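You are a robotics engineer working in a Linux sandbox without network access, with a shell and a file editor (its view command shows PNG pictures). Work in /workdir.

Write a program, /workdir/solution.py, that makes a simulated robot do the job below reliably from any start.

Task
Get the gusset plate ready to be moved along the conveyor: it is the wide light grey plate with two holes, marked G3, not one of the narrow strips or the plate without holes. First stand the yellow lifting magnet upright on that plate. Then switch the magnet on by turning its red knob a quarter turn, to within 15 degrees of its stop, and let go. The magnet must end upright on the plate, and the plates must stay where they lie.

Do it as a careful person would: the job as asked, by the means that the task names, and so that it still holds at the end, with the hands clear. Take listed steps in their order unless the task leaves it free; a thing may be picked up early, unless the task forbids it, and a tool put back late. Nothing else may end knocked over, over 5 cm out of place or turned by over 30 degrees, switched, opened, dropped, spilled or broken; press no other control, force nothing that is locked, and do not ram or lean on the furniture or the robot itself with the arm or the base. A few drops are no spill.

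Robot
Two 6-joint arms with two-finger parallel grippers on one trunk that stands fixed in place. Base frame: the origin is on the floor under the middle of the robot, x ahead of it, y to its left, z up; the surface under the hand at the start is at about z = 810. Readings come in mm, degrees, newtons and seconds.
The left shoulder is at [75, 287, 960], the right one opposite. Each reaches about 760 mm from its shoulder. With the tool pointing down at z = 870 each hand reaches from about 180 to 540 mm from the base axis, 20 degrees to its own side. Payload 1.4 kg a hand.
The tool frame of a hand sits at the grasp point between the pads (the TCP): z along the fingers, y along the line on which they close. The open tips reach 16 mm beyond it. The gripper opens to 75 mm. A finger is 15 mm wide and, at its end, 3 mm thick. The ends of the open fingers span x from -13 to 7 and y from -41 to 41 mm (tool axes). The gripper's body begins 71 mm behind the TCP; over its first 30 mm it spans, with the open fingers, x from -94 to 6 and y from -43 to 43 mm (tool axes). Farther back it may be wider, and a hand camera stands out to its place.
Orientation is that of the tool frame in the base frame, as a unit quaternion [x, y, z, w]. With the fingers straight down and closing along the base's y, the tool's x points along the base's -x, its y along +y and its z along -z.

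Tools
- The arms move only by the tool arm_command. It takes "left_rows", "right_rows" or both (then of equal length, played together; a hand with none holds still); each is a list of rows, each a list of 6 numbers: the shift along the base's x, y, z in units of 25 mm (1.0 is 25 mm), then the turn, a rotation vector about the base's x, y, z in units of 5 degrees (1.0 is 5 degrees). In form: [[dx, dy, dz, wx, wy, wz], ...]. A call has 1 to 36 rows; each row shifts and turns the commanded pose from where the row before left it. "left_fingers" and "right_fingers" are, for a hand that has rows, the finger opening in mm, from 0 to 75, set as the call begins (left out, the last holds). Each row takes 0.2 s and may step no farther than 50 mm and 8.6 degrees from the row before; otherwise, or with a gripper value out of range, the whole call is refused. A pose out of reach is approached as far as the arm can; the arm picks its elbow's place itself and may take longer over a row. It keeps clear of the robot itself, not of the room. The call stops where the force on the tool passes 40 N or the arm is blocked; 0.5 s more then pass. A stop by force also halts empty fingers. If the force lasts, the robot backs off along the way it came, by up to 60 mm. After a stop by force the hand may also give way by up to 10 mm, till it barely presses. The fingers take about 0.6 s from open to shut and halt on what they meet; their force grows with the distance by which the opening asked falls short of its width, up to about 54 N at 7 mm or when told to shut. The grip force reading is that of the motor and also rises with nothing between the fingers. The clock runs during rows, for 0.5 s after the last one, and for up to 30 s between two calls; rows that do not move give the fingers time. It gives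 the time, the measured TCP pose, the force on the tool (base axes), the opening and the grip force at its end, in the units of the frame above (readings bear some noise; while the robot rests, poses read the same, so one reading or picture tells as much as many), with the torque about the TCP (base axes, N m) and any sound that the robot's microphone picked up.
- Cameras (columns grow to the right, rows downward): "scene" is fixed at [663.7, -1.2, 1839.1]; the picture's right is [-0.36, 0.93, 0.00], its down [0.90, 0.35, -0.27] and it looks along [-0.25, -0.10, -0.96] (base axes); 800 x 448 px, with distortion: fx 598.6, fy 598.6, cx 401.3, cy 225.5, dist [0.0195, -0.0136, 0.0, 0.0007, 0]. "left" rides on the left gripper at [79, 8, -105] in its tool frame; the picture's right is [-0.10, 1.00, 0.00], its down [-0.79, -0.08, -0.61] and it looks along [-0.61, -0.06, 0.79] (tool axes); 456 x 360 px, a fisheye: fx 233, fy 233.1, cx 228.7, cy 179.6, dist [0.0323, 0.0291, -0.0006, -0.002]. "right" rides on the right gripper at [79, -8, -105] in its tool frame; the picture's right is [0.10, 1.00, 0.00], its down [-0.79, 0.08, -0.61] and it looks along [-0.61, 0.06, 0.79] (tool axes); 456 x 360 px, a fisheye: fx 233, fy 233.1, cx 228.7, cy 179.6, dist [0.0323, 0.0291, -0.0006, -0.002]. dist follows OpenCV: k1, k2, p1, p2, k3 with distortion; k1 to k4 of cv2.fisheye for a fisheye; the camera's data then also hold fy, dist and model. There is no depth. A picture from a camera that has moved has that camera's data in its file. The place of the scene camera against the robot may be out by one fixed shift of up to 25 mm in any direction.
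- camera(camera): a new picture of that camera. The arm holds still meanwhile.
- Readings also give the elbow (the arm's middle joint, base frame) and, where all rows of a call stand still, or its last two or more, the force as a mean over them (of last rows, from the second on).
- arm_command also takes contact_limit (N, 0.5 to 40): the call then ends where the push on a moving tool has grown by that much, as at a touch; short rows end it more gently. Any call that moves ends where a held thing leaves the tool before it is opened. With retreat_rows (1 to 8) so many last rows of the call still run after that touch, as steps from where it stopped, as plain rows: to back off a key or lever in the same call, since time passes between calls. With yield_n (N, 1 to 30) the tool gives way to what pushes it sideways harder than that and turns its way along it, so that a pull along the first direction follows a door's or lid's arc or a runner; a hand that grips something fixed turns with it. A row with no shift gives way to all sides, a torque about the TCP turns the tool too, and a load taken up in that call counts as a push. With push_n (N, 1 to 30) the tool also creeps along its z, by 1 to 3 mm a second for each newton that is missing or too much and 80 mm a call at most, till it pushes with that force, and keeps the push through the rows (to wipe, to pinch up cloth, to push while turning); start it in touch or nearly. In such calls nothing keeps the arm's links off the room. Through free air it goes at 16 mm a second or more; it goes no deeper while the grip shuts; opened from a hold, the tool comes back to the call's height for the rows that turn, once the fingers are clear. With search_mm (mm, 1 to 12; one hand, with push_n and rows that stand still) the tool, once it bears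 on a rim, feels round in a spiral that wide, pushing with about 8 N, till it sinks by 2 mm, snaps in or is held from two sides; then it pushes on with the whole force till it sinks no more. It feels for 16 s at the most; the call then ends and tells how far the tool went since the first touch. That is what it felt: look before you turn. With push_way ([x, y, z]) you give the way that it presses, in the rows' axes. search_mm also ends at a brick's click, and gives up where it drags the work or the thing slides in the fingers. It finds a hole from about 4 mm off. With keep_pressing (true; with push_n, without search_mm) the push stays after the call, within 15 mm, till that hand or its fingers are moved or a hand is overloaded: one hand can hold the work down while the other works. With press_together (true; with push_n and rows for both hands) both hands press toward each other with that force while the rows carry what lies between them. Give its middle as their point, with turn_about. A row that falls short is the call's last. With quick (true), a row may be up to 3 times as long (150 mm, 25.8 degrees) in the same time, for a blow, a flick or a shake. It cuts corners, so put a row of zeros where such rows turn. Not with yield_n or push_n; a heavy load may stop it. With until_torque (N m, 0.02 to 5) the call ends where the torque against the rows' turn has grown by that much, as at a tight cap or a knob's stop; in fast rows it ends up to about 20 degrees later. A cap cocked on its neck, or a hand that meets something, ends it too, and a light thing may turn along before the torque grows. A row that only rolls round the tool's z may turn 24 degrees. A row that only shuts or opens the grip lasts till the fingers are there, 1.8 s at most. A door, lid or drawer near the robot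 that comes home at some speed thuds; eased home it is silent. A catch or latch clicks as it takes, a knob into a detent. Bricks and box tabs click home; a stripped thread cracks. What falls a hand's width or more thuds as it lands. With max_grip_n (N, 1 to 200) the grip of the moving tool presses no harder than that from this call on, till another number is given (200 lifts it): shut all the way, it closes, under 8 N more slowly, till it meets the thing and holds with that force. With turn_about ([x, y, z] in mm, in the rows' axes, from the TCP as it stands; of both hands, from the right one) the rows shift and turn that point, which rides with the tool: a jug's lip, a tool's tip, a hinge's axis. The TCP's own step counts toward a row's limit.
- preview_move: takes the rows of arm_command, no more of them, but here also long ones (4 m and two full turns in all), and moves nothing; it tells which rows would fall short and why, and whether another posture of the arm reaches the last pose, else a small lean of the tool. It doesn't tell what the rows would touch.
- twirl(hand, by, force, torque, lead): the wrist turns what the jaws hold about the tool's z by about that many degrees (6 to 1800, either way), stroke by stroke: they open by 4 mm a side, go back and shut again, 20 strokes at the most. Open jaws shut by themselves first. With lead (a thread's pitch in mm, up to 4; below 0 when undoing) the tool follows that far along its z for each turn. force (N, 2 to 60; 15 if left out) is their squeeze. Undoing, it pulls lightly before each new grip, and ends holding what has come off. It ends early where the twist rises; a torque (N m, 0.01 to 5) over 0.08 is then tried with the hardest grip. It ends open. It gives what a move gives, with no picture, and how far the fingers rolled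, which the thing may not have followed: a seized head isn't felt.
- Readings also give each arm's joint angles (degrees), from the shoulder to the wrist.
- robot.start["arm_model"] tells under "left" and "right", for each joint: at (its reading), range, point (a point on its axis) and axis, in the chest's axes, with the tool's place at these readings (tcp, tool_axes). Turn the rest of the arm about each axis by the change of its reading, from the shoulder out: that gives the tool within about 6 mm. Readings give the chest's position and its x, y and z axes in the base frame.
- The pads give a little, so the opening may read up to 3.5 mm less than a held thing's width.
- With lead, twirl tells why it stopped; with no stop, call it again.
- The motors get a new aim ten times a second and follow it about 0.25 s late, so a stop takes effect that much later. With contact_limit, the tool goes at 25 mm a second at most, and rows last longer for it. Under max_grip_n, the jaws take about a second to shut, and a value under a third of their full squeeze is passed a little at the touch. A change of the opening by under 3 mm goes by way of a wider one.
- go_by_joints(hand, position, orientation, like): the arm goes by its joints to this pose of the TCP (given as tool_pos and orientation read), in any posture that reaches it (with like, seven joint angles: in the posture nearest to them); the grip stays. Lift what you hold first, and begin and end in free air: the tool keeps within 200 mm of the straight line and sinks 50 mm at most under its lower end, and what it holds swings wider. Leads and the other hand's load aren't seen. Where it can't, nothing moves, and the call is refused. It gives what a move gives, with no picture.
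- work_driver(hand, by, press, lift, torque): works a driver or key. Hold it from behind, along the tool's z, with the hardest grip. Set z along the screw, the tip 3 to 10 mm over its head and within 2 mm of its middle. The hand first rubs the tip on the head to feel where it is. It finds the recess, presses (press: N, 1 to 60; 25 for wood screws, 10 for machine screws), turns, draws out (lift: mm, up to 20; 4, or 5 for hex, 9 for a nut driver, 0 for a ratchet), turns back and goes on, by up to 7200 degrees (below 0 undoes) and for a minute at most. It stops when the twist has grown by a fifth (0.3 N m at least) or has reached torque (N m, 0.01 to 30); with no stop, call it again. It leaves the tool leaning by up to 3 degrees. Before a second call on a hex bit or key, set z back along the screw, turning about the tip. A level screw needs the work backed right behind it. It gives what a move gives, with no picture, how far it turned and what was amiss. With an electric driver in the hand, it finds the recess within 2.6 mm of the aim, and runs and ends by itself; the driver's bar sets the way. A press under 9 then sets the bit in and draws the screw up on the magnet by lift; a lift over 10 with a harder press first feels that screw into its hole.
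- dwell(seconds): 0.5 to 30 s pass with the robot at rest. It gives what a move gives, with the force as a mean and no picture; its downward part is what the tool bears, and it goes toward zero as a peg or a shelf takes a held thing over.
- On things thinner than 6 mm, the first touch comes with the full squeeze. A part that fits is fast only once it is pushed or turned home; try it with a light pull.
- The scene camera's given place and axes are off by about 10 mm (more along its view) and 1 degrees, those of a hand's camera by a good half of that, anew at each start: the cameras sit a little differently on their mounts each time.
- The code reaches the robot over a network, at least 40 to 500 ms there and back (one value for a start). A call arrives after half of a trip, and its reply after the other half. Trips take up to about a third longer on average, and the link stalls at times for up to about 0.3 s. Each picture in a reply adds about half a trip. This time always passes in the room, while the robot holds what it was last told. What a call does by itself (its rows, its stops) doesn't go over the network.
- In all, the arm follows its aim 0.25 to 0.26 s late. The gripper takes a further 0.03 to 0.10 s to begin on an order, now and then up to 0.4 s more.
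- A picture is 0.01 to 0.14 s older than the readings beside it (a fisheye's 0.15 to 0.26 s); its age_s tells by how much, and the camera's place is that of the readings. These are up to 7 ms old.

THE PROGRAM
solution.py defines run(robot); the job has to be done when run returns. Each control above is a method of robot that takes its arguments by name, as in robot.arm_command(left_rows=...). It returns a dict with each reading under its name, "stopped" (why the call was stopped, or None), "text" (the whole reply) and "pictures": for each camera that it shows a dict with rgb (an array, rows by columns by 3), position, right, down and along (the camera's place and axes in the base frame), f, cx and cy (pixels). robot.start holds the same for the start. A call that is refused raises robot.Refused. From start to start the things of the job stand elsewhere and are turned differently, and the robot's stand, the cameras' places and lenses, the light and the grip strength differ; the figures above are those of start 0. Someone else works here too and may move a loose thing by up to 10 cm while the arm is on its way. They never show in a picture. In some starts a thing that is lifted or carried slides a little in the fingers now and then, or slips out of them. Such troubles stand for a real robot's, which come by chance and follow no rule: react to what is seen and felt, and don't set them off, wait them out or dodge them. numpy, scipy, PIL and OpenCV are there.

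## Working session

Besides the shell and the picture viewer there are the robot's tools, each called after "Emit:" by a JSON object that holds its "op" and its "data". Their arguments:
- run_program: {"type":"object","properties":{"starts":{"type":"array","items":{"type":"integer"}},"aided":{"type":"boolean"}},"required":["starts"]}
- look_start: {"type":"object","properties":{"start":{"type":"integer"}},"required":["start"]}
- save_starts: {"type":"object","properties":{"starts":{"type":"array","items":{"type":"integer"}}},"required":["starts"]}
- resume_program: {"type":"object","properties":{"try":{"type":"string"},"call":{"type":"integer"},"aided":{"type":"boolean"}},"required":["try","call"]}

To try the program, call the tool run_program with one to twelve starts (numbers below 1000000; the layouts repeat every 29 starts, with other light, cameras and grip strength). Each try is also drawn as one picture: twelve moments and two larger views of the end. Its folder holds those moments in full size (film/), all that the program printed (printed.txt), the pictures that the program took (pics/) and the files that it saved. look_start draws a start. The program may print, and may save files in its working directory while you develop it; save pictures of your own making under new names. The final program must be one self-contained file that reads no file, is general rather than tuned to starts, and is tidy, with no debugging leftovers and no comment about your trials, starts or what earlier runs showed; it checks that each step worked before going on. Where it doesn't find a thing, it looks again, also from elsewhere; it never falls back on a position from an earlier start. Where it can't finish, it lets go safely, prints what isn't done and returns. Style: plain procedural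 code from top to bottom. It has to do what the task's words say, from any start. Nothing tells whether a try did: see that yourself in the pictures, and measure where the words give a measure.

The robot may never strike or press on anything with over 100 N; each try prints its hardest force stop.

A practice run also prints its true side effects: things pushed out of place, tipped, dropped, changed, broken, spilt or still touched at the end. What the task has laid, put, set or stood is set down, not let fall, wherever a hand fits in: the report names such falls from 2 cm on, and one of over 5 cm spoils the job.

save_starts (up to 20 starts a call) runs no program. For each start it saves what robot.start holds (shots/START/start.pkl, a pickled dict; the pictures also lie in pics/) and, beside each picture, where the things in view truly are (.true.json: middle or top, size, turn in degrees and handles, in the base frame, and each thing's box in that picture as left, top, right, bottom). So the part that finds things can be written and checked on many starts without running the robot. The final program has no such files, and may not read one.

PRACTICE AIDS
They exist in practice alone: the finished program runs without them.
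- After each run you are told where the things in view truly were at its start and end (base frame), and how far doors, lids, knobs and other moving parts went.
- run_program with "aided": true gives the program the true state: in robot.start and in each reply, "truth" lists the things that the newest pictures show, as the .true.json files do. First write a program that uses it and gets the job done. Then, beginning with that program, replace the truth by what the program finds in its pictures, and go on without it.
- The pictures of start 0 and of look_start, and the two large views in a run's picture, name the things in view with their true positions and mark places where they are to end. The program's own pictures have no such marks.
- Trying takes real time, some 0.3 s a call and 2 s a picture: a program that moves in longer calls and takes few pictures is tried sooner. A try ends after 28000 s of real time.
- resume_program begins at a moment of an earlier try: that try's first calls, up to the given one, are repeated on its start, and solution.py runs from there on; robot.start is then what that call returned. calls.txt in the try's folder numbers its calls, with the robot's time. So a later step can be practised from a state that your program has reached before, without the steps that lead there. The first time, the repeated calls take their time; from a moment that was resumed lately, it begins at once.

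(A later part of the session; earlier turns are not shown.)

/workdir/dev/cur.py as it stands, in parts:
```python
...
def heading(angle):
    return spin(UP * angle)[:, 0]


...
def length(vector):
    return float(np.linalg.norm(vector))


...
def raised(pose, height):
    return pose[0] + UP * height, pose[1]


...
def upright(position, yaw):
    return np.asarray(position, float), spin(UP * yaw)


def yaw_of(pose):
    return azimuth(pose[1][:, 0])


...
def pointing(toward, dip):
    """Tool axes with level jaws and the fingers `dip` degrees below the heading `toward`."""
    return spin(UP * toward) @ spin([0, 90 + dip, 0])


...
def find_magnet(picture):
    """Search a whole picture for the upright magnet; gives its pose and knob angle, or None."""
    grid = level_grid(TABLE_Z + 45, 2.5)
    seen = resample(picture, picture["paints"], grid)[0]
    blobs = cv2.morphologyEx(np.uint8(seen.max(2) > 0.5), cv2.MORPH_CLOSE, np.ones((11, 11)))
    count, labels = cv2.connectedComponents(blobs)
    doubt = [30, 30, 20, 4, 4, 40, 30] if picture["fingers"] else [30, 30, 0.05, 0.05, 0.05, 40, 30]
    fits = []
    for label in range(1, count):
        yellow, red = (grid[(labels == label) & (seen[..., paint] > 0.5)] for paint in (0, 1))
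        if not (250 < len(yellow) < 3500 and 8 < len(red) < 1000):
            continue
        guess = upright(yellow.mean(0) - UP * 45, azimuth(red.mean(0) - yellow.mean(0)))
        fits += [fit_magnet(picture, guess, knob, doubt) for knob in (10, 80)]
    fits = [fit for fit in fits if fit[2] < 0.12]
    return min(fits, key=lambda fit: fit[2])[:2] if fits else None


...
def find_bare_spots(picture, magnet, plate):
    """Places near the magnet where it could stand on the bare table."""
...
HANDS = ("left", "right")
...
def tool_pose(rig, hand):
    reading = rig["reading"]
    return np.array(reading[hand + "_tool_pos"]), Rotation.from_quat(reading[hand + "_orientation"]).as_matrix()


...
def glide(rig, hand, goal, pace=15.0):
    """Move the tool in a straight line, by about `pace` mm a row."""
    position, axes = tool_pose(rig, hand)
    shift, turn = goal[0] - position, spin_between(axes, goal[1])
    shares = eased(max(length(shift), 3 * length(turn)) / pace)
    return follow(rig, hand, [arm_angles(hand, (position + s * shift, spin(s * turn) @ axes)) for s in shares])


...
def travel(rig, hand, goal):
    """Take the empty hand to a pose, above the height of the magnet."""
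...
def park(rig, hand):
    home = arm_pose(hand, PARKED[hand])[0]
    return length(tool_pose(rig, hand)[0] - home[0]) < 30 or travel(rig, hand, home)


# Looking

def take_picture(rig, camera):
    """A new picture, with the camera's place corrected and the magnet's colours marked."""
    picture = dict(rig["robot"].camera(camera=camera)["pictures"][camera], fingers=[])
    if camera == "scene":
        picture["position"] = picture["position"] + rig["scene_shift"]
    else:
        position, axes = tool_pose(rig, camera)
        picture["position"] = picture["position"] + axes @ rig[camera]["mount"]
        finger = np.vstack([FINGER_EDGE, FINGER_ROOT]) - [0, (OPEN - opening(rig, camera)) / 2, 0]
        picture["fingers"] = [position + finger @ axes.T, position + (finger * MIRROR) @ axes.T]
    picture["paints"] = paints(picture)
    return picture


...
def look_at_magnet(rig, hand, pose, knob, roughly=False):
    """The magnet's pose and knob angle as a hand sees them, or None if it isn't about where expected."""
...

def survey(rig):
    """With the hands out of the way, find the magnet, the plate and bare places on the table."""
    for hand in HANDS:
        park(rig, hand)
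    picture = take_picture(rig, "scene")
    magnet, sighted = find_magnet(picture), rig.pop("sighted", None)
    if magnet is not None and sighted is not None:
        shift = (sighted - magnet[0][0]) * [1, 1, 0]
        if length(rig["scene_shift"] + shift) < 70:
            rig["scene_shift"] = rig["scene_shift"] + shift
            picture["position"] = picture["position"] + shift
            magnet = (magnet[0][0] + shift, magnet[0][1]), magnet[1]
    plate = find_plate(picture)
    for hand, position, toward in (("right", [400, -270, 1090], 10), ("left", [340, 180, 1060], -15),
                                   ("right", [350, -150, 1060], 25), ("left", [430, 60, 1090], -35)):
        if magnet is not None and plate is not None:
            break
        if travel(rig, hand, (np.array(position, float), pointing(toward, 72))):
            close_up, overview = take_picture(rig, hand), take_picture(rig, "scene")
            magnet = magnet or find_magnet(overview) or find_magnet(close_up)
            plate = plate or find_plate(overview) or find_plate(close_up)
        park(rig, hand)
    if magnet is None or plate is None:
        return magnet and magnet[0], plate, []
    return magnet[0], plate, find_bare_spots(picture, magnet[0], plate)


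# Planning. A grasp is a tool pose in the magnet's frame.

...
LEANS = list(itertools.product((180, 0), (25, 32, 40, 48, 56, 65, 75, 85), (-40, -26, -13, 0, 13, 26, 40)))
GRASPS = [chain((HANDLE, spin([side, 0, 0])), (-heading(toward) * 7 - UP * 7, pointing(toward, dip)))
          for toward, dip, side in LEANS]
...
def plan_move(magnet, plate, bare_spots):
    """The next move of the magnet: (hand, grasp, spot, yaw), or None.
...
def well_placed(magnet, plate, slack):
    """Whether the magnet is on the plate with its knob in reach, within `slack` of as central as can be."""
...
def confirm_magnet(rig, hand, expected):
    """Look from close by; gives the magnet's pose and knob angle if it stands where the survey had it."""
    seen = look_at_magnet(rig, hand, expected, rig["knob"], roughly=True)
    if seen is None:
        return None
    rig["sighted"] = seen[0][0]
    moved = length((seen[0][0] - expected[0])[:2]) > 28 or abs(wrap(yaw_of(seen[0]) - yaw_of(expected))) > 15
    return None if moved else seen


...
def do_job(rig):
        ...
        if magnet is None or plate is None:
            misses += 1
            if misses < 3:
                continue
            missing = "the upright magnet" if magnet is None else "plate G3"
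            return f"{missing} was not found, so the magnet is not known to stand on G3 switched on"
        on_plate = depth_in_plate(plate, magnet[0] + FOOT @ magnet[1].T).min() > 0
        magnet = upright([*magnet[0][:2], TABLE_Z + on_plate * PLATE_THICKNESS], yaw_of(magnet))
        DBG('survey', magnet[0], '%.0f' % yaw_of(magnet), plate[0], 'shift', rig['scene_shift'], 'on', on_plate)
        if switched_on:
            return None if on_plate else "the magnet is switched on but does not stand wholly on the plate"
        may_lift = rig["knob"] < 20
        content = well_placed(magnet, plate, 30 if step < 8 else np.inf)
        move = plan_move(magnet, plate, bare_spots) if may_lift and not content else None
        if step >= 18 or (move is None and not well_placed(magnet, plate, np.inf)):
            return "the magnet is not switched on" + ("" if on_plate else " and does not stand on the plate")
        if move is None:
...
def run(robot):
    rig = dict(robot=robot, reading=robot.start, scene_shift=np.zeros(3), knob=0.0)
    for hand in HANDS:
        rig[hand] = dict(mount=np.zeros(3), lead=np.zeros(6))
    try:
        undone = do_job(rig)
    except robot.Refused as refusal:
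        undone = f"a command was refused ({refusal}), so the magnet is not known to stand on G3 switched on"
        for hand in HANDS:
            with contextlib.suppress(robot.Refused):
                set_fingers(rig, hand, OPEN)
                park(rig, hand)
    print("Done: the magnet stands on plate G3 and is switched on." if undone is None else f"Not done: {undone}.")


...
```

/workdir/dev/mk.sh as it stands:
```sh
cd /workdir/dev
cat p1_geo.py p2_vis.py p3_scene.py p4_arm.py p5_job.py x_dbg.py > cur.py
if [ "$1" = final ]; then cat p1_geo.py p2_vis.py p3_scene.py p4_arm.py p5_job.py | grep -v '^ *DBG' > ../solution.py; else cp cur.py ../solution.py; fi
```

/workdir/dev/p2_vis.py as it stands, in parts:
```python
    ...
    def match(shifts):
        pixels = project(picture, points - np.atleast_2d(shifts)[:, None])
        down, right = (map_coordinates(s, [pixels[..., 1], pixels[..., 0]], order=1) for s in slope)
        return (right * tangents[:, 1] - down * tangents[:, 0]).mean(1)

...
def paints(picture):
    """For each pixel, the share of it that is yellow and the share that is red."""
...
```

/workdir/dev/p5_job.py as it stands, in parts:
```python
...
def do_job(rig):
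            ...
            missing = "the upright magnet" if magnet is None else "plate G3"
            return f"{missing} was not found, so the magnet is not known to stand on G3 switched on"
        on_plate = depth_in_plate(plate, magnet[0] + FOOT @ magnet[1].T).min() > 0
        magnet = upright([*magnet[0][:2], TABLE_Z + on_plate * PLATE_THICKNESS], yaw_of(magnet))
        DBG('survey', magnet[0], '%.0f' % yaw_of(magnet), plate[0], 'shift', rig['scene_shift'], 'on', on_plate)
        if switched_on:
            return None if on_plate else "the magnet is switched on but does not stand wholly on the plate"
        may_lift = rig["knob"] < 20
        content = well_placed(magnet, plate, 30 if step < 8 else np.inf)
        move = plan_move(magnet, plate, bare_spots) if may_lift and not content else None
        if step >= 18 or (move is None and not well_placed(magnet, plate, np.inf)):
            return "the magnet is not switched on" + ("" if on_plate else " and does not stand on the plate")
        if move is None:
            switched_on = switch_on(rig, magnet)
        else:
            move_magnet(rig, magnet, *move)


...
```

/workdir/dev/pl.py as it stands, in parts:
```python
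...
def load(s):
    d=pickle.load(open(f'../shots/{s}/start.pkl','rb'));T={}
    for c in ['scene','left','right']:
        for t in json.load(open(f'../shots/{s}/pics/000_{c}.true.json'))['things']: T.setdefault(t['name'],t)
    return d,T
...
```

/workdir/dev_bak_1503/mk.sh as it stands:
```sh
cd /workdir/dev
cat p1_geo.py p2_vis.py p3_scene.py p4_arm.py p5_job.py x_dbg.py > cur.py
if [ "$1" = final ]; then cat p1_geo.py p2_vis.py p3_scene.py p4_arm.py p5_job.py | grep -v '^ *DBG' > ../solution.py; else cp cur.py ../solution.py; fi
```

View /workdir/runs/011_start27/film.png

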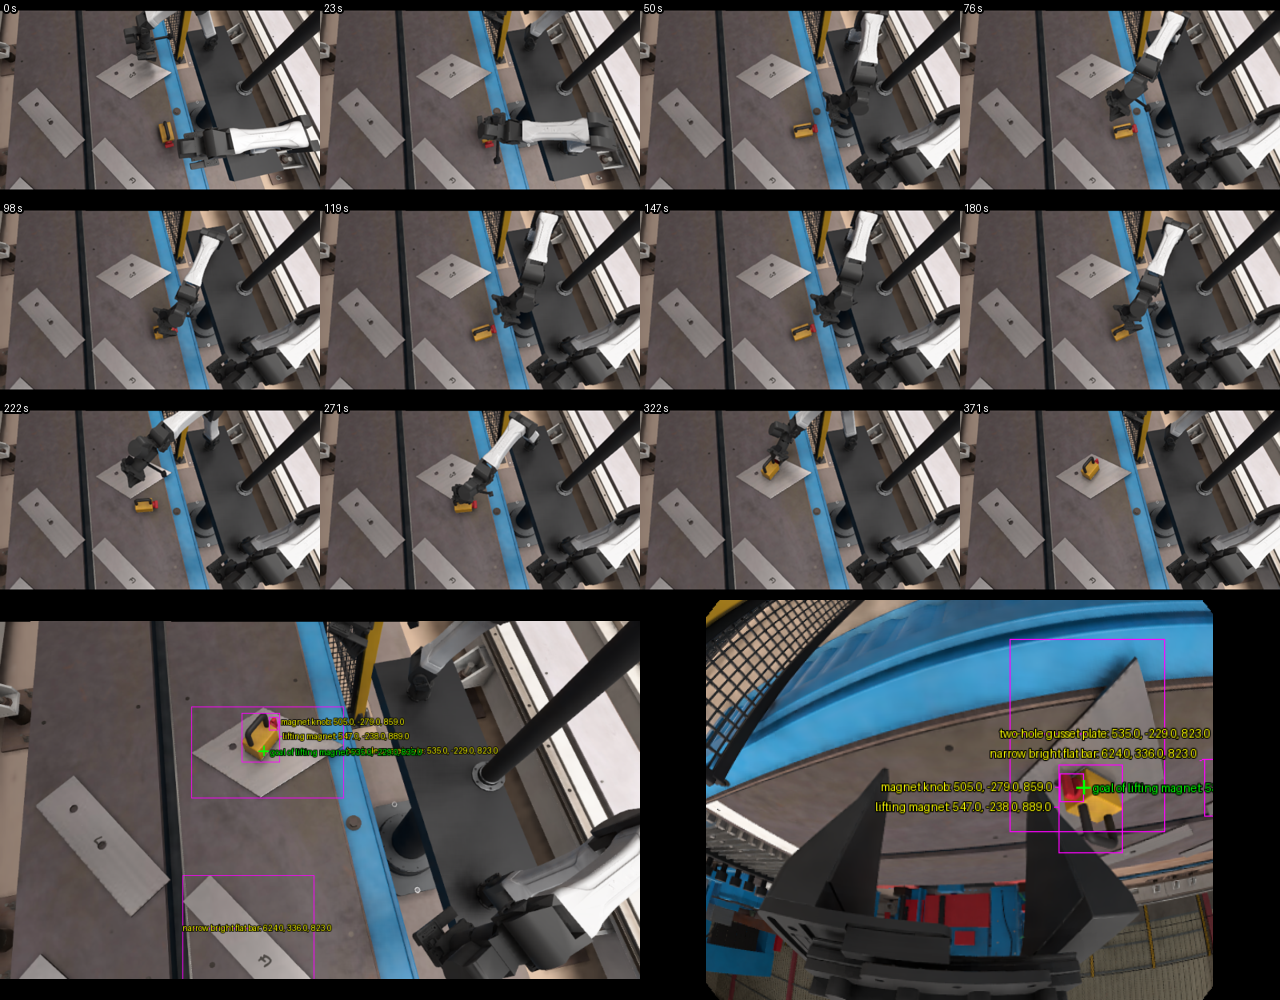

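```bash
cd /workdir/dev; sed -n 1,50p ../runs/011_start27/calls.txt | cut -c1-160; for r in 009 010 011; do for d in ../runs/${r}_start*; do awk -v d=$(basename $d) '/ look /{match($0,/tcp in M \[[^]]*\]/); cur=substr($0,RSTART+9,RLENGTH-9); if(a){print d, plan, before, "->", cur, g; a=0}; before=cur} / plan /{plan=$3" "$4$5$6} /fingers .* 0.0 /{g=$5" "$6} /aimed/{a=1} /fingers .* 75.0 /{if(a)print d, plan, before, "-> SLIP", g; a=0}' $d/dbg.txt; done; done
```

```text
1 2.5 s arm_command
2 2.9 s camera
3 5.4 s arm_command
4 8.4 s arm_command
5 8.7 s camera
6 9.4 s camera
7 17.3 s arm_command
8 17.6 s camera
9 20.7 s arm_command
10 21.1 s camera
11 23.1 s arm_command
12 23.4 s camera
13 25.3 s arm_command
14 33.3 s arm_command
15 33.6 s camera
16 35.9 s arm_command
17 37.9 s arm_command
18 39.4 s arm_command
19 42.9 s arm_command
20 43.2 s camera
21 50.4 s arm_command
22 50.7 s camera
23 56.5 s arm_command
24 56.8 s camera
25 64.4 s arm_command
26 64.7 s camera
27 67.9 s arm_command
28 68.2 s camera
29 70.3 s arm_command
30 70.6 s camera
31 72.5 s arm_command
32 75.6 s arm_command
33 77.0 s arm_command
34 79.0 s arm_command
35 84.0 s arm_command
36 84.4 s camera
37 91.9 s arm_command
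38 92.3 s camera
39 95.7 s arm_command
40 96.0 s camera
41 98.2 s arm_command
42 98.5 s camera
43 100.3 s arm_command
44 103.4 s arm_command
45 104.8 s arm_command
46 106.9 s arm_command
47 111.7 s arm_command
48 112.0 s camera
49 119.4 s arm_command
50 119.7 s camera
009_start1 left (180,32,0) [ 4.6 0.3 108.2] -> [ 4.7 -0.7 113.5] 15.8 50.3
009_start12 left (0,40,0) [ -6.9 2.7 106.2] -> [ -7.1 1. 109. ] 15.5 55.1
009_start12 right (180,48,26) [ 7.3 2.4 106.6] -> [ 6.1 4.4 108.3] 15.0 55.5
009_start16 left (180,56,0) [ 6.9 2.5 105.6] -> [ 7.2 -0.1 103.7] 15.0 56.7
009_start16 right (180,40,0) [ 6.9 1.3 106.4] -> [ 7.6 0.2 106.2] 15.6 57.0
009_start17 left (180,48,-26) [ 5. -4.6 108.1] -> [ 7.7 -4.6 107.9] 15.2 52.5
009_start17 right (180,32,0) [ 6.3 -1. 107.4] -> [ 6.2 1.5 106.7] 15.5 53.6
009_start2 left (0,40,-13) [ -7.9 -0.8 105.6] -> [ -5. -2.9 105.7] 15.4 50.0
009_start2 right (180,56,26) [ 5.8 4.1 109.1] -> [ 1.2 0.7 113.9] 15.4 50.0
009_start20 left (0,40,-13) [ -5.6 -0.9 108.6] -> [ -1.9 -2.8 105.9] 15.0 58.0
009_start20 right (180,32,26) [ 5.8 3.6 105.6] -> SLIP 15.2 57.6
009_start20 right (180,32,26) [ 5.2 4.7 106.3] -> [ 2.4 2.3 111.6] 15.4 57.9
009_start4 right (180,56,-26) [ 6.9 -1.4 107.9] -> [ 7.6 -0.3 113.3] 15.5 60.2
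009_start5 left (180,32,0) [ 4.3 0. 108.9] -> [ 3.3 -1.4 109.9] 16.0 54.0
010_start10 left (180,56,-13) [ 6.3 0.1 107.3] -> [ 3.9 -3.4 107.9] 15.3 51.2
010_start10 right (180,56,-13) [ 6.1 -2.7 108.3] -> [ 4.5 -1.8 109.4] 14.9 50.9
010_start11 left (180,56,0) [ 5.5 1.9 108. ] -> [ 4.9 -0.5 108.3] 15.3 59.8
010_start11 right (180,48,0) [ 6.7 -0.9 108.2] -> [ 5.3 -0.2 108.8] 15.5 59.5
010_start13 left (180,48,0) [ 4.5 -1. 107.5] -> [ 3.4 0.1 106.8] 15.3 58.4
010_start13 right (180,48,0) [ 6.2 1.6 105. ] -> [ 7. 0.3 103.9] 15.2 59.1
010_start14 left (180,56,0) [ 5.6 -1.6 110.2] -> [ 7. -0.6 106. ] 15.6 51.3
010_start14 right (180,48,-13) [ 5.1 -0.6 108.4] -> [ 5. -1. 110.9] 15.7 52.5
010_start15 left (0,56,-13) [ -7.8 -3.2 107.4] -> [ -8.5 -3.8 109.3] 15.5 51.0
010_start15 right (180,56,26) [ 5.9 1. 108.4] -> SLIP 75.1 0.0
010_start15 right (180,56,26) [ 5.1 3.8 106.5] -> SLIP 74.9 0.0
010_start15 right (180,65,26) [ 5.6 4.2 107.3] -> [ 6.4 4.9 107.1] 14.6 51.0
010_start18 left (180,56,-13) [ 6.7 -0.8 107.1] -> SLIP 15.5 49.7
010_start18 left (180,56,-13) [ 7.5 -0.1 106.3] -> [ 8. -1.7 108.6] 15.1 49.7
010_start18 right (180,56,-13) [ 6.2 -4.4 107.4] -> [ 6. -1.6 107. ] 15.5 50.4
010_start19 left (180,56,-26) [ 6. -0.3 108.4] -> [ 5.5 -4.4 107.7] 15.0 58.9
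010_start19 right (180,56,-13) [ 5.8 0.4 107. ] -> [ 6.2 -2.4 106.3] 15.2 58.4
010_start19 right (180,56,0) [ 6.7 -2.4 107.3] -> [ 8.4 1.1 103.4] 15.0 58.5
010_start4 right (180,56,-26) [ 6.5 -5.5 108. ] -> SLIP 15.2 59.8
010_start4 right (180,65,-26) [ 5.7 -5. 107.6] -> SLIP 75.0 0.0
010_start4 right (180,56,-26) [ 8.6 -4.2 110.4] -> [ 7.8 -1.2 110.9] 15.1 60.2
010_start4 right (180,56,0) [ 8.8 0. 106.9] -> [ 8.1 0.4 107.4] 15.3 59.7
010_start6 left (180,65,-13) [ 6.3 -4.4 108.4] -> [ 8. -2.3 106.7] 14.7 56.7
010_start6 right (180,48,-13) [ 6.3 -1.6 108.5] -> [ 10.6 -1.8 107.3] 15.4 57.0
010_start7 left (180,56,0) [ 5.1 2.3 106.8] -> [ 1.3 -0.1 108.8] 14.9 51.7
010_start7 right (180,56,0) [ 5.3 -1. 109. ] -> [ 5.2 0.8 109. ] 15.0 50.7
010_start8 left (180,56,0) [ 4.8 -0.9 107. ] -> [ 1.8 0.4 108.2] 15.4 59.5
010_start8 right (180,40,0) [ 6.6 1.5 107.5] -> [ 6.6 1.7 111. ] 15.6 59.9
010_start9 left (180,56,0) [ 4.5 -0.2 108.7] -> [ 5.7 -0.2 108. ] 15.1 60.2
010_start9 right (180,40,0) [ 7.7 1.5 106.3] -> [ 8. 0.4 110.2] 15.6 60.2
011_start0 left (180,56,0) [ 4. -0.8 108.8] -> [ 3.8 -0.3 108.2] 15.4 53.5
011_start0 right (180,56,0) [ 5.2 -0.4 106.9] -> [ 6.4 -0.2 105.3] 15.2 53.7
011_start21 left (0,48,0) [ -6.1 1.6 108.1] -> [ -7.1 1.6 106.7] 15.3 52.8
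011_start21 right (180,48,13) [ 6.6 3.6 110.5] -> [ 7. 2.1 107.1] 15.3 53.5
011_start22 left (180,56,-13) [ 6.3 -2.3 107.5] -> [ 7.4 -2.4 106.4] 15.2 49.9
011_start22 right (180,56,-13) [ 6.7 -2. 108.8] -> [ 3.9 -0.6 111.8] 15.1 49.9
011_start23 left (180,48,-13) [ 6.3 -3.6 108.2] -> [ 6.6 -3.2 103.7] 15.0 59.2
011_start23 right (180,48,0) [ 6.9 -0.7 107.4] -> [ 7.1 0.2 107. ] 15.3 59.3
011_start24 left (180,56,-13) [ 7.6 -1.5 109.2] -> [ 9.2 -1. 110.4] 15.3 50.9
011_start24 right (180,40,0) [ 5.1 0.6 107.6] -> [ 2.8 -0.8 109.5] 15.6 50.8
011_start25 left (0,48,0) [ -4.9 -1.6 108.5] -> [ -7. 1.2 107.1] 15.2 52.2
011_start25 right (180,48,13) [ 5.8 1.6 106.3] -> [ 4.8 1.9 106.1] 15.3 52.2
011_start26 left (180,56,0) [ 4.8 -2.3 108. ] -> [ 3.2 0.5 104.4] 15.0 55.5
011_start26 right (180,48,0) [ 7.5 -0.5 106. ] -> [ 6.6 0.6 106. ] 14.9 54.8
011_start27 left (180,56,-13) [ 7.1 -1.4 108.7] -> [ 5.9 -2.7 108.5] 15.0 60.3
011_start27 right (180,48,-13) [ 6.2 -2.5 107.5] -> SLIP 15.6 60.4
011_start27 right (180,48,-13) [ 7.1 -2.5 105.1] -> SLIP 15.2 60.4
011_start27 right (180,48,-13) [ 5.5 -1.7 108.4] -> SLIP 74.8 0.0
011_start27 right (180,48,-13) [ 4. -1.3 108. ] -> SLIP 15.2 60.2
011_start27 right (180,48,-13) [ 4.7 -2.7 107.2] -> SLIP 14.9 59.5
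011_start27 right (180,56,-13) [ 6.1 -2. 105.5] -> SLIP 75.0 0.0
011_start27 right (180,48,0) [ 4.2 -0.4 108.5] -> SLIP 75.0 0.0
011_start27 right (180,48,0) [ 4.4 -0.9 107.2] -> [ 1.6 -0.6 109.2] 15.4 60.4
011_start28 left (180,48,0) [ 7.5 -1.5 106.7] -> [ 8.3 -0.4 103.7] 15.5 54.4
011_start28 right (180,48,0) [ 5.3 -0.8 107.8] -> [ 4.6 0.4 107.8] 15.3 53.7
011_start3 left (180,56,-26) [ 7. -3.2 109.7] -> [ 7.4 -3. 111.6] 15.6 52.0
011_start3 right (180,48,-13) [ 5.6 -3.4 106.3] -> [ 6. -2.1 107.6] 15.1 51.9
```

```bash
cd /workdir/dev; sed 's/(-heading(toward) \* 7 - UP \* 7, pointing/(-heading(toward) * 14 - UP * 18, pointing/' cur.py > ../solution.py; diff cur.py ../solution.py
```

```text
589c589
< GRASPS = [chain((HANDLE, spin([side, 0, 0])), (-heading(toward) * 7 - UP * 7, pointing(toward, dip)))
---
> GRASPS = [chain((HANDLE, spin([side, 0, 0])), (-heading(toward) * 14 - UP * 18, pointing(toward, dip)))
```

Emit:
{"op": "run_program", "data": {"starts": [27,15,4,18], "aided": true}}

```text
start 27: the program ran to its end; ended at 183 s after 89 calls; force stops 0; side effects: none; picture: runs/012_start27/film.png
truly, at the start (base frame, mm): lifting magnet middle [421.0, 150.0, 883.0], turned -179.0 degrees; two-hole gusset plate middle [535.0, -229.0, 823.0], turned -157.0 degrees; magnet knob middle [420.0, 209.0, 853.0], turned to -0.0 degrees (shut 0.0, open 90.0); narrow bright flat bar middle [624.0, 336.0, 823.0], turned 126.0 degrees
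truly, at the end (base frame, mm): lifting magnet middle [541.0, -246.0, 889.0], turned -77.0 degrees; two-hole gusset plate middle [535.0, -229.0, 823.0], turned -157.0 degrees; magnet knob middle [484.0, -258.0, 859.0], turned to 90.0 degrees (shut 0.0, open 90.0); narrow bright flat bar middle [624.0, 336.0, 823.0], turned 126.0 degrees
truly, parts that move: magnet knob turns from 0 (shut) to 90 (open) degrees: -0 at the start, -0 to 90 on the way, 90 at the end
The magnet slipped out of the fingers; looking for it again.
Done: the magnet stands on plate G3 and is switched on.

start 15: the program ran to its end; ended at 162 s after 103 calls; force stops 0; side effects: none; picture: runs/012_start15/film.png
truly, at the start (base frame, mm): lifting magnet middle [367.0, 129.0, 883.0], turned 129.0 degrees; two-hole gusset plate middle [580.0, -159.0, 823.0], turned -91.0 degrees; magnet knob middle [412.0, 165.0, 853.0], turned to 0.0 degrees (shut 0.0, open 90.0); narrow bright flat bar middle [574.0, 286.0, 823.0], turned 126.0 degrees
truly, at the end (base frame, mm): lifting magnet middle [576.0, -155.0, 889.0], turned -44.0 degrees; two-hole gusset plate middle [580.0, -159.0, 823.0], turned -91.0 degrees; magnet knob middle [535.0, -198.0, 859.0], turned to 90.0 degrees (shut 0.0, open 90.0); narrow bright flat bar middle [574.0, 286.0, 823.0], turned 126.0 degrees
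truly, parts that move: magnet knob turns from 0 (shut) to 90 (open) degrees: 0 at the start, 0 to 90 on the way, 90 at the end
Done: the magnet stands on plate G3 and is switched on.

start 4: the program ran to its end; ended at 119 s after 70 calls; force stops 0; side effects: none; picture: runs/012_start4/film.png
truly, at the start (base frame, mm): lifting magnet middle [419.0, 94.0, 883.0], turned -112.0 degrees; two-hole gusset plate middle [509.0, -248.0, 823.0], turned 3.0 degrees; magnet knob middle [364.0, 116.0, 853.0], turned to 0.0 degrees (shut 0.0, open 90.0); narrow bright flat bar middle [624.0, 286.0, 823.0], turned 126.0 degrees
truly, at the end (base frame, mm): lifting magnet middle [508.0, -232.0, 889.0], turned -136.0 degrees; two-hole gusset plate middle [509.0, -248.0, 823.0], turned 3.0 degrees; magnet knob middle [467.0, -190.0, 859.0], turned to 90.0 degrees (shut 0.0, open 90.0); narrow bright flat bar middle [624.0, 286.0, 823.0], turned 126.0 degrees
truly, parts that move: magnet knob turns from 0 (shut) to 90 (open) degrees: 0 at the start, 0 to 90 on the way, 90 at the end
Done: the magnet stands on plate G3 and is switched on.

start 18: the program ran to its end; ended at 188 s after 93 calls; force stops 0; side effects: none; picture: runs/012_start18/film.png
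truly, at the start (base frame, mm): lifting magnet middle [431.0, 149.0, 883.0], turned -164.0 degrees; two-hole gusset plate middle [541.0, -285.0, 823.0], turned 144.0 degrees; magnet knob middle [415.0, 206.0, 853.0], turned to -0.0 degrees (shut 0.0, open 90.0); narrow bright flat bar middle [574.0, 286.0, 823.0], turned 126.0 degrees
truly, at the end (base frame, mm): lifting magnet middle [544.0, -282.0, 889.0], turned -88.0 degrees; two-hole gusset plate middle [541.0, -285.0, 823.0], turned 144.0 degrees; magnet knob middle [485.0, -283.0, 859.0], turned to 90.0 degrees (shut 0.0, open 90.0); narrow bright flat bar middle [574.0, 286.0, 823.0], turned 126.0 degrees
truly, parts that move: magnet knob turns from 0 (shut) to 90 (open) degrees: -0 at the start, -0 to 90 on the way, 90 at the end
The magnet slipped out of the fingers; looking for it again.
Done: the magnet stands on plate G3 and is switched on.
```

```bash
cd /workdir/dev; cat > grips.sh <<'E'
for d in ../runs/$1_start*; do awk -v d=$(basename $d) '/ look /{match($0,/tcp in M \[[^]]*\]/); cur=substr($0,RSTART+9,RLENGTH-9); if(a){print d, plan, before, "->", cur, g; a=0}; before=cur} / plan /{plan=$3" "$4$5$6} /fingers [a-z]* 0.0 /{g=$5" "$6} /aimed/{a=1} /fingers [a-z]* 75.0 /{if(a)print d, plan, before, "-> SLIP", g; a=0}' $d/dbg.txt; done
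E
sh grips.sh 012; python rep.py 012 | grep -v 'plate score' | cut -c1-170
```

```text
012_start15 left (0,56,-13) [-14. -4.5 98. ] -> [-13.6 -5.2 103. ] 14.0 50.8
012_start15 right (180,65,26) [11.4 6.7 99.3] -> [ 12.5 8. 102.5] 14.4 51.2
012_start18 left (180,56,0) [12.8 1.1 95.8] -> [14.5 -0.2 92.4] 14.0 49.8
012_start18 right (180,48,0) [12.3 -2. 97.8] -> SLIP 15.0 50.4
012_start18 right (180,48,0) [12.2 -1.8 95.7] -> [12.4 1.1 95. ] 14.3 50.1
012_start27 left (180,56,-13) [13.5 -4.1 96.2] -> [12.2 -6.9 93.2] 13.7 60.0
012_start27 right (180,48,-13) [12. -5.1 97.6] -> SLIP 14.4 59.8
012_start27 right (180,48,-13) [12.4 -3.3 95.6] -> [11.5 -5.3 96.3] 14.4 59.8
012_start4 right (180,65,-26) [ 13.3 -7.9 100. ] -> [ 14.6 -5. 101.5] 14.1 60.0
== 012_start4
     7.1 plan right (180, 56, -26) [410. 99.7 820. ] 158 -> [ 505.7 -249.9 826. ] 180
    20.3 plan right (180, 65, -26) [416. 130.5 820. ] 158 -> [ 511.8 -218.8 826. ] 135
  MOVED  47.5  [419.  94. 883.] [ 510. -236.  889.] tilt 1 tcp in M [ 14.6 -5. 101.5] 
  MOVED  81.8  [ 510. -236.  889.] [ 509. -234.  889.] tilt 0 tcp in M [72.1 3.1 41. ] 
  MOVED  91.2  [ 509. -234.  889.] [ 508. -232.  889.] tilt 0 tcp in M [72. 1.1 34.4] 
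   surveys 4 maxfit 0.025
== 012_start15
     7.8 plan left (0, 65, -13) [355.5 126.9 820. ] 39 -> [390. 50. 820.] 300
    21.0 plan left (0, 56, -13) [377. 149.8 820. ] 39 -> [420. 80. 820.] 300
  MOVED  47.2  [367. 129. 883.] [411.  72. 884.] tilt 1 tcp in M [-13.6 -5.2 103. ] 
    56.0 plan right (180, 65, 26) [423.2 91.2 820. ] -59 -> [ 594.3 -141.5 826. ] 225
  MOVED  84.2  [412.  72. 883.] [ 575. -155.  890.] tilt 2 tcp in M [ 12.5 8. 102.5] 
   surveys 5 maxfit 0.026
== 012_start18
     9.3 plan left (180, 56, 0) [428.4 166.7 820. ] 106 -> [420. 140. 820.] 195
  MOVED  35.8  [431. 149. 883.] [414. 112. 884.] tilt 2 tcp in M [14.5 -0.2 92.4] 
    45.6 plan right (180, 48, 0) [411.5 125.7 820. ] -166 -> [ 540.7 -273.6 826. ] 180
  MOVED  53.1  [414. 112. 884.] [415. 110. 883.] tilt 0 tcp in M [107.3 -14.4 188.4] 
    66.1 !! stopped in row 13 (right hand): the held thing left the tool; the commanded pose is now the measured one ['stopped in row 13 (right hand): the held thing left
    74.5 plan right (180, 48, 0) [412. 129. 820.] -164 -> [ 540.6 -273.5 826. ] 180
  MOVED  82.0  [415. 110. 883.] [415. 114. 883.] tilt 0 tcp in M [111.8 -13.2 187.9] 
   surveys 5 maxfit 0.027
== 012_start27
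     8.6 plan left (180, 56, -13) [398.8 146.4 820. ] 92 -> [420. 140. 820.] 180
    43.1 plan right (180, 56, -13) [408.7 132.7 820. ] 178 -> [ 518.3 -246.4 826. ] 180
    56.7 plan right (180, 48, -13) [438.5 138.7 820. ] 178 -> [ 548. -240.5 826. ] 180
    78.0 !! stopped in row 15 (right hand): the held thing left the tool; the commanded pose is now the measured one ['stopped in row 15 (right hand): the held thing left
    86.0 plan right (180, 48, -13) [449.9 122.2 820. ] 179 -> [ 547.9 -240.6 826. ] 195
  MOVED  93.9  [431. 138. 883.] [442. 122. 883.] tilt 0 tcp in M [110.4 -1.7 196.3] 
   surveys 6 maxfit 0.035
```

```bash
cd /workdir/dev; sed -i 's/30 if step < 8 else np.inf/30 if step < 16 else np.inf/; s/if step >= 18 or/if step >= 30 or/' p5_job.py; grep -n 'step' p5_job.py; sh mk.sh; cat >> ../solution.py <<'E'

_fp,_fm=find_plate,find_magnet
def find_plate(p): return _fp(p) if p['fingers'] else None
def find_magnet(p): return _fm(p) if p['fingers'] else None
E
```

```text
224:    """Survey, do the next step and survey again, until all is done; gives what isn't done, or None."""
230:    for step in itertools.count():
244:        content = well_placed(magnet, plate, 30 if step < 16 else np.inf)
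246:        if step >= 30 or (move is None and not well_placed(magnet, plate, np.inf)):
```

Emit:
{"op": "run_program", "data": {"starts": [0,16,26], "aided": true}}

```text
start 0: the program ran to its end; ended at 159 s after 84 calls; force stops 0; side effects: none; picture: runs/013_start0/film.png
truly, at the start (base frame, mm): lifting magnet middle [420.0, 21.0, 883.0], turned -159.0 degrees; two-hole gusset plate middle [559.0, -341.0, 823.0], turned 179.0 degrees; magnet knob middle [399.0, 76.0, 853.0], turned to -0.0 degrees (shut 0.0, open 90.0); narrow bright flat bar middle [574.0, 286.0, 823.0], turned 126.0 degrees
truly, at the end (base frame, mm): lifting magnet middle [551.0, -355.0, 889.0], turned -118.0 degrees; two-hole gusset plate middle [559.0, -341.0, 823.0], turned 179.0 degrees; magnet knob middle [500.0, -327.0, 859.0], turned to 90.0 degrees (shut 0.0, open 90.0); narrow bright flat bar middle [574.0, 286.0, 823.0], turned 126.0 degrees
truly, parts that move: magnet knob turns from 0 (shut) to 90 (open) degrees: -0 at the start, -0 to 90 on the way, 90 at the end
Done: the magnet stands on plate G3 and is switched on.

start 16: the program ran to its end; ended at 170 s after 92 calls; force stops 0; side effects: none; picture: runs/013_start16/film.png
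truly, at the start (base frame, mm): lifting magnet middle [489.0, 183.0, 883.0], turned -133.0 degrees; two-hole gusset plate middle [680.0, -207.0, 823.0], turned -95.0 degrees; magnet knob middle [447.0, 222.0, 853.0], turned to -0.0 degrees (shut 0.0, open 90.0); narrow bright flat bar middle [674.0, 286.0, 823.0], turned 126.0 degrees
truly, at the end (base frame, mm): lifting magnet middle [672.0, -215.0, 889.0], turned -75.0 degrees; two-hole gusset plate middle [680.0, -207.0, 823.0], turned -96.0 degrees; magnet knob middle [615.0, -231.0, 859.0], turned to 90.0 degrees (shut 0.0, open 90.0)
truly, parts that move: magnet knob turns from 0 (shut) to 90 (open) degrees: -0 at the start, -0 to 90 on the way, 90 at the end
Done: the magnet stands on plate G3 and is switched on.

start 26: the program ran to its end; ended at 822 s after 438 calls; force stops 0; side effects: none; picture: runs/013_start26/film.png
truly, at the start (base frame, mm): lifting magnet middle [444.0, 167.0, 883.0], turned -131.0 degrees; two-hole gusset plate middle [590.0, -161.0, 823.0], turned 37.0 degrees; magnet knob middle [400.0, 205.0, 853.0], turned to 0.0 degrees (shut 0.0, open 90.0); narrow bright flat bar middle [624.0, 386.0, 823.0], turned 126.0 degrees
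truly, at the end (base frame, mm): lifting magnet middle [444.0, 167.0, 883.0], turned -131.0 degrees; two-hole gusset plate middle [590.0, -161.0, 823.0], turned 37.0 degrees; magnet knob middle [400.0, 205.0, 853.0], turned to 0.0 degrees (shut 0.0, open 90.0); narrow bright flat bar middle [624.0, 386.0, 823.0], turned 126.0 degrees
truly, parts that move: magnet knob turns from 0 (shut) to 90 (open) degrees: 0 at the start, 0 to 0 on the way, 0 at the end
Not done: the magnet is not switched on and does not stand on the plate.
```

```bash
cd /workdir/dev; grep -v follow ../runs/013_start26/dbg.txt | head -24 | cut -c1-200; grep -E 'survey|score' ../runs/013_start{0,16}/dbg.txt | cut -c1-200
```

```text
  2.2 mount left (array([4.3, 3.2, 3.5]), np.float64(0.5571066197838321)) (array([3.4, 3. , 3.5]), np.float64(0.712946429491428))
  7.3 mount right (array([-1.5, -0.3, 13.6]), np.float64(0.6007326916115042)) (array([-2.4, -0.5, 13.9]), np.float64(0.7187833150442948))
 10.6 plate score 0.29 [ 549.3 -175.3 33.6]
 15.1 survey [434.9 174.1 820. ] 138 [ 549.3 -175.3 826. ] shift [0. 0. 0.] on False
 15.1 plan left (180, 32, 0) [434.9 174.1 820. ] 138 -> [ 549.3 -175.3 826. ] 135 plate [ 549.3 -175.3 826. ] cost 3.0 rest 0.0
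 19.1 look [458. 168. 895.5] yaw 137 tilt 7 knob 0 fit 0.002 tcp in M [122.7 -1.2 176.1] | true [444.0, 167.0, 883.0] 139.0 0 0.0
 26.9 plate score 0.12 [ 858.5 -539. 333.7]
 34.1 plate score 0.13 [ 602.3 -202.8 29.2]
 40.6 plate score 0.21 [ 546.3 -186.9 34.5]
 49.2 plate score 0.33 [ 603.1 -194.7 31.5]
 54.5 survey [435. 174.2 820. ] 138 [ 603.1 -194.7 826. ] shift [0. 0. 0.] on False
 54.5 plan left (180, 56, 0) [435. 174.2 820. ] 138 -> [450. 110. 820.] 195 plate [ 603.1 -194.7 826. ] cost 4.3 rest 4.3
 58.1 look [457.8 159.6 891.6] yaw 135 tilt 6 knob -0 fit 0.002 tcp in M [116.7 0.4 179.2] | true [444.0, 167.0, 883.0] 139.0 0 0.0
 65.0 plate score 0.29 [ 549.7 -175.6 33.5]
 69.6 survey [435.2 174.3 820. ] 138 [ 549.7 -175.6 826. ] shift [0. 0. 0.] on False
 69.6 plan left (180, 32, 0) [435.2 174.3 820. ] 138 -> [ 549.7 -175.6 826. ] 135 plate [ 549.7 -175.6 826. ] cost 3.1 rest 0.0
 73.7 look [459.1 167.4 894.3] yaw 137 tilt 7 knob -0 fit 0.002 tcp in M [122.4 1. 182.2] | true [444.0, 167.0, 883.0] 139.0 0 0.0
 81.0 plate score 0.30 [ 552.6 -172.5 35.6]
 85.5 survey [434.8 175.1 820. ] 138 [ 552.6 -172.5 826. ] shift [0. 0. 0.] on False
 85.5 plan left (180, 32, 0) [434.8 175.1 820. ] 138 -> [ 552.6 -172.5 826. ] 135 plate [ 552.6 -172.5 826. ] cost 3.1 rest 0.0
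 89.5 look [458. 168.1 894.9] yaw 137 tilt 7 knob 0 fit 0.002 tcp in M [125. -0.9 178.9] | true [444.0, 167.0, 883.0] 139.0 0 0.0
 96.7 plate score 0.12 [ 861.4 -543. 333.9]
103.8 plate score 0.13 [ 600.4 -201.4 28.7]
110.1 plate score 0.21 [ 547.4 -187.8 34.2]
../runs/013_start0/dbg.txt: 12.0 plate score 0.59 [ 553.1 -338.8 177.4]
../runs/013_start0/dbg.txt: 17.2 survey [429.6 31.4 820. ] 111 [ 553.1 -338.8 826. ] shift [0. 0. 0.] on False
../runs/013_start0/dbg.txt: 52.1 plate score 0.60 [ 553. -338.6 177.5]
../runs/013_start0/dbg.txt: 57.3 survey [426.8 16.2 820. ] 178 [ 553. -338.6 826. ] shift [0. 0. 0.] on False
../runs/013_start0/dbg.txt: 90.0 plate score 0.50 [ 552.9 -338.9 177.3]
../runs/013_start0/dbg.txt: 95.2 survey [ 556.4 -354.9 826. ] 150 [ 552.9 -338.9 826. ] shift [0. 0. 0.] on True
../runs/013_start0/dbg.txt:153.3 plate score 0.51 [ 552.7 -338.7 177.4]
../runs/013_start0/dbg.txt:158.6 survey [ 556.7 -355. 826. ] 150 [ 552.7 -338.7 826. ] shift [0. 0. 0.] on True
../runs/013_start16/dbg.txt: 12.3 plate score 0.54 [ 680.4 -212.6 265.6]
../runs/013_start16/dbg.txt: 17.7 survey [491.8 189.8 820. ] 139 [ 680.4 -212.6 826. ] shift [0. 0. 0.] on False
../runs/013_start16/dbg.txt: 50.0 plate score 0.54 [ 679.6 -212.9 265.6]
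../runs/013_start16/dbg.txt: 55.7 survey [513. 100.1 820. ] -167 [ 679.6 -212.9 826. ] shift [0. 0. 0.] on False
../runs/013_start16/dbg.txt: 96.2 plate score 0.45 [ 678.9 -213.7 265.5]
../runs/013_start16/dbg.txt:101.5 survey [ 689.9 -215.2 826. ] -163 [ 678.9 -213.7 826. ] shift [0. 0. 0.] on True
../runs/013_start16/dbg.txt:163.8 plate score 0.45 [ 679.4 -213.7 265.6]
../runs/013_start16/dbg.txt:169.3 survey [ 690. -215.1 826. ] -163 [ 679.4 -213.7 826. ] shift [0. 0. 0.] on True
```

```bash
cd /workdir/dev; python - <<'E'
def sub(f,a,b):
    s=open(f).read(); assert s.count(a)==1,(f,a,s.count(a)); open(f,'w').write(s.replace(a,b))
s=open('p4_arm.py').read()
a=s.index('def survey(rig):')
s=s[:a]+'''def survey(rig):
    """With the hands out of the way, find the magnet, the plate and bare places on the table.

    Where a hand has just sighted the magnet a little elsewhere, all places are shifted to agree with it.
    """
    for hand in HANDS:
        park(rig, hand)
    picture = take_picture(rig, "scene")
    magnet, plate = find_magnet(picture), find_plate(picture)
    for hand, position, toward in VIEWPOINTS:
        if magnet is not None and plate is not None:
            break
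        if travel(rig, hand, (np.array(position, float), pointing(toward, 72))):
            close_up, overview = take_picture(rig, hand), take_picture(rig, "scene")
            magnet = magnet or find_magnet(overview) or find_magnet(close_up)
            plate = plate or find_plate(overview) or find_plate(close_up)
        park(rig, hand)
    if magnet is None or plate is None:
        return magnet, plate, []
    sighted = rig.pop("sighted", None)
    if sighted is not None and length((sighted - magnet[0])[:2]) < 70:
        rig["survey_shift"] = (sighted - magnet[0]) * [1, 1, 0]
    shift = rig["survey_shift"]
    spots = [spot + shift for spot in find_bare_spots(picture, magnet, plate)]
    return (magnet[0] + shift, magnet[1]), (plate[0] + shift, plate[1]), spots


'''
open('p4_arm.py','w').write(s)
sub('p4_arm.py','''# Looking

''','''# Looking

VIEWPOINTS = (("right", [400, -270, 1090], 10), ("left", [340, 180, 1060], -15),
              ("right", [350, -150, 1060], 25), ("left", [430, 60, 1090], -35))


''')
sub('p4_arm.py','''    """A new picture, with the camera's place corrected and the magnet's colours marked."""''','''    """A new picture, with a hand camera's place corrected and the magnet's colours marked."""''')
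sub('p4_arm.py','''    if camera == "scene":
        picture["position"] = picture["position"] + rig["scene_shift"]
    else:
''','''    if camera in HANDS:
''')
sub('p3_scene.py','gives its pose and knob angle, or None.','gives its pose, or None.')
sub('p3_scene.py','key=lambda fit: fit[2])[:2] if fits','key=lambda fit: fit[2])[0] if fits')
sub('p5_job.py',"rig['scene_shift']","rig['survey_shift']")
sub('p5_job.py',"scene_shift=np","survey_shift=np")
sub('p5_job.py','''    seen = look_at_magnet(rig, hand, expected, rig["knob"], roughly=True)
    if seen is None:
''','''    seen = look_at_magnet(rig, hand, expected, rig["knob"], roughly=True)
    if seen is None and glide(rig, hand, raised(tool_pose(rig, hand), 50)):
        seen = look_at_magnet(rig, hand, expected, rig["knob"], roughly=True)
    if seen is None:
''')
E
sh mk.sh; grep -n scene_shift cur.py
cat >> ../solution.py <<'E'

_fp,_fm=find_plate,find_magnet
def find_plate(p): return _fp(p) if p['fingers'] else None
def find_magnet(p): return _fm(p) if p['fingers'] else None
E
cat > moved.py <<'E'
import glob,pickle,sys,numpy as np
for p in sorted(sum([glob.glob('../runs/%s_*'%r) for r in sys.argv[1:]],[])):
    L=pickle.load(open(p+'/log.pkl','rb'));last={};grip=False
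    for n,kw,x in L:
        if x is None: continue
        if any(kw.get(h+'_fingers')==0 for h in('left','right')): grip=True
        for t in x.get('truth',[]):
            c=np.array(t['centre']);k=t['name']
            if k in last and np.linalg.norm(c-last[k])>1.5 and not(grip and 'magnet' in k): print(p,x.get('clock'),k,last[k],c)
            last[k]=c
E
python moved.py 009 010 011 012
```

```text
(no output)
```

Emit:
{"op": "run_program", "data": {"starts": [26], "aided": true}}

```text
start 26: the program ran to its end; ended at 239 s after 142 calls; force stops 0; side effects: none; picture: runs/014_start26/film.png
truly, at the start (base frame, mm): lifting magnet middle [444.0, 167.0, 883.0], turned -131.0 degrees; two-hole gusset plate middle [590.0, -161.0, 823.0], turned 37.0 degrees; magnet knob middle [400.0, 205.0, 853.0], turned to 0.0 degrees (shut 0.0, open 90.0); narrow bright flat bar middle [624.0, 386.0, 823.0], turned 126.0 degrees
truly, at the end (base frame, mm): lifting magnet middle [565.0, -187.0, 889.0], turned -73.0 degrees; two-hole gusset plate middle [590.0, -161.0, 823.0], turned 37.0 degrees; magnet knob middle [509.0, -204.0, 859.0], turned to 90.0 degrees (shut 0.0, open 90.0); narrow bright flat bar middle [624.0, 386.0, 823.0], turned 126.0 degrees
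truly, parts that move: magnet knob turns from 0 (shut) to 90 (open) degrees: 0 at the start, 0 to 90 on the way, 90 at the end
Done: the magnet stands on plate G3 and is switched on.
```

```bash
cd /workdir/dev; cat t_plan.py; cat > t_plan2.py <<'E'
from pl import *
from multiprocessing import Pool
np.set_printoptions(precision=0,suppress=True,linewidth=200)
def one(s):
    cv2.setNumThreads(1);rng=np.random.default_rng(s)
    d,T=load(s);pic=dict(d['pictures']['scene'],fingers=[]);pic['paints']=paints(pic)
    m0=find_magnet(pic);p0=find_plate(pic);out=[]
    for k in range(4):
        sh=heading(rng.uniform(0,360))*rng.uniform(60,100);m,p=m0,p0
        if k<2: m=upright(m0[0]+sh,yaw_of(m0)+rng.uniform(-20,20))
        else: p=(p0[0]+sh,p0[1])
        first=m;n=0
        while not well_placed(m,p,30) and n<6:
            mv=plan_move(m,p,find_bare_spots(pic,m,p))
            if mv is None: n=-1;break
            m=upright(mv[2],mv[3]);n+=1
        out.append((s,k,n,first[0][:2],round(yaw_of(first)),p[0][:2],round(length((m[0]-p[0])[:2]))))
    return out
R=sum(Pool(4).map(one,range(29)),[])
import collections;print(collections.Counter(r[2] for r in R))
for r in R:
    if r[2] not in(1,2) or r[-1]>30: print(*r)
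E
OMP_NUM_THREADS=1 OPENBLAS_NUM_THREADS=1 timeout 550 python t_plan2.py
```

```text
from pl import *
import cur,time
d=load(1)[0]
for h in HANDS:
    P=tool_pose(dict(reading=d),h);q=arm_angles(h,P);print(q,d[h+'_joint angles'],arm_pose(h,q)[0][0]-P[0],arm_pose(h,PARKED[h])[0][0])
q=np.array([20,30,80,30,-40,70.]);print(arm_angles('left',arm_pose('left',q)[0]))
for s in range(29):
    d,T=load(s);pic=dict(d['pictures']['scene'],fingers=[]);pic['paints']=paints(pic);m=find_magnet(pic)[0]
    sh=(T['lifting magnet']['centre']-m[0])*[1,1,0];pic['position']=pic['position']+sh;m=(m[0]+sh,m[1]);p=find_plate(pic,.5);b=find_bare_spots(pic,m,p)
    OUT.clear();t=time.time()
    for i in range(4):
        if well_placed(m,p,35):break
        mv=plan_move(m,p,b)
        if mv is None: print('NONE');break
        m=upright(mv[2],mv[3])
    print(s,'%.1fs'%(time.time()-t),*[o[10:].split(' plate')[0]+o[o.index(' cost'):] for o in OUT],[round(knob_costs(h,[m[0]],[yaw_of(m)],0).item(),1) for h in HANDS],round(length(m[0]-p[0])),sep=' |')
Counter({2: 87, 1: 28, 3: 1})
20 0 3 [530. 243.] 37 [ 711. -173.] 0
20 2 2 [545. 166.] 52 [ 792. -116.] 45
```

```bash
cd /workdir/dev; sh mk.sh final; cd ..; wc solution.py; grep -n -i -E 'DBG|truth|open\(|pickle|trial|start [0-9]' solution.py; awk 'length>120{print FILENAME": "FNR": "length}' solution.py; python -m pyflakes solution.py 2>&1 | head; python - <<'E'
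import ast,re
s=open('/workdir/solution.py').read();t=ast.parse(s)
for n in t.body:
    names=[n.name] if isinstance(n,ast.FunctionDef) else [x.id for x in getattr(n,'targets',[]) if isinstance(x,ast.Name)]
    for k in names:
        if len(re.findall(r'\b'+k+r'\b',s))<2: print('unused',k)
E
grep -n 'blurs' solution.py
```

```text
  841  5223 38550 solution.py
python3.13: No module named pyflakes
unused undo
235:def fit_magnet(picture, pose, knob, doubt, blurs=(8, 8, 8, 8, 4, 4, 4, 2, 2, 2, 1, 1, 1, 1)):
253:    for blur in blurs:
```

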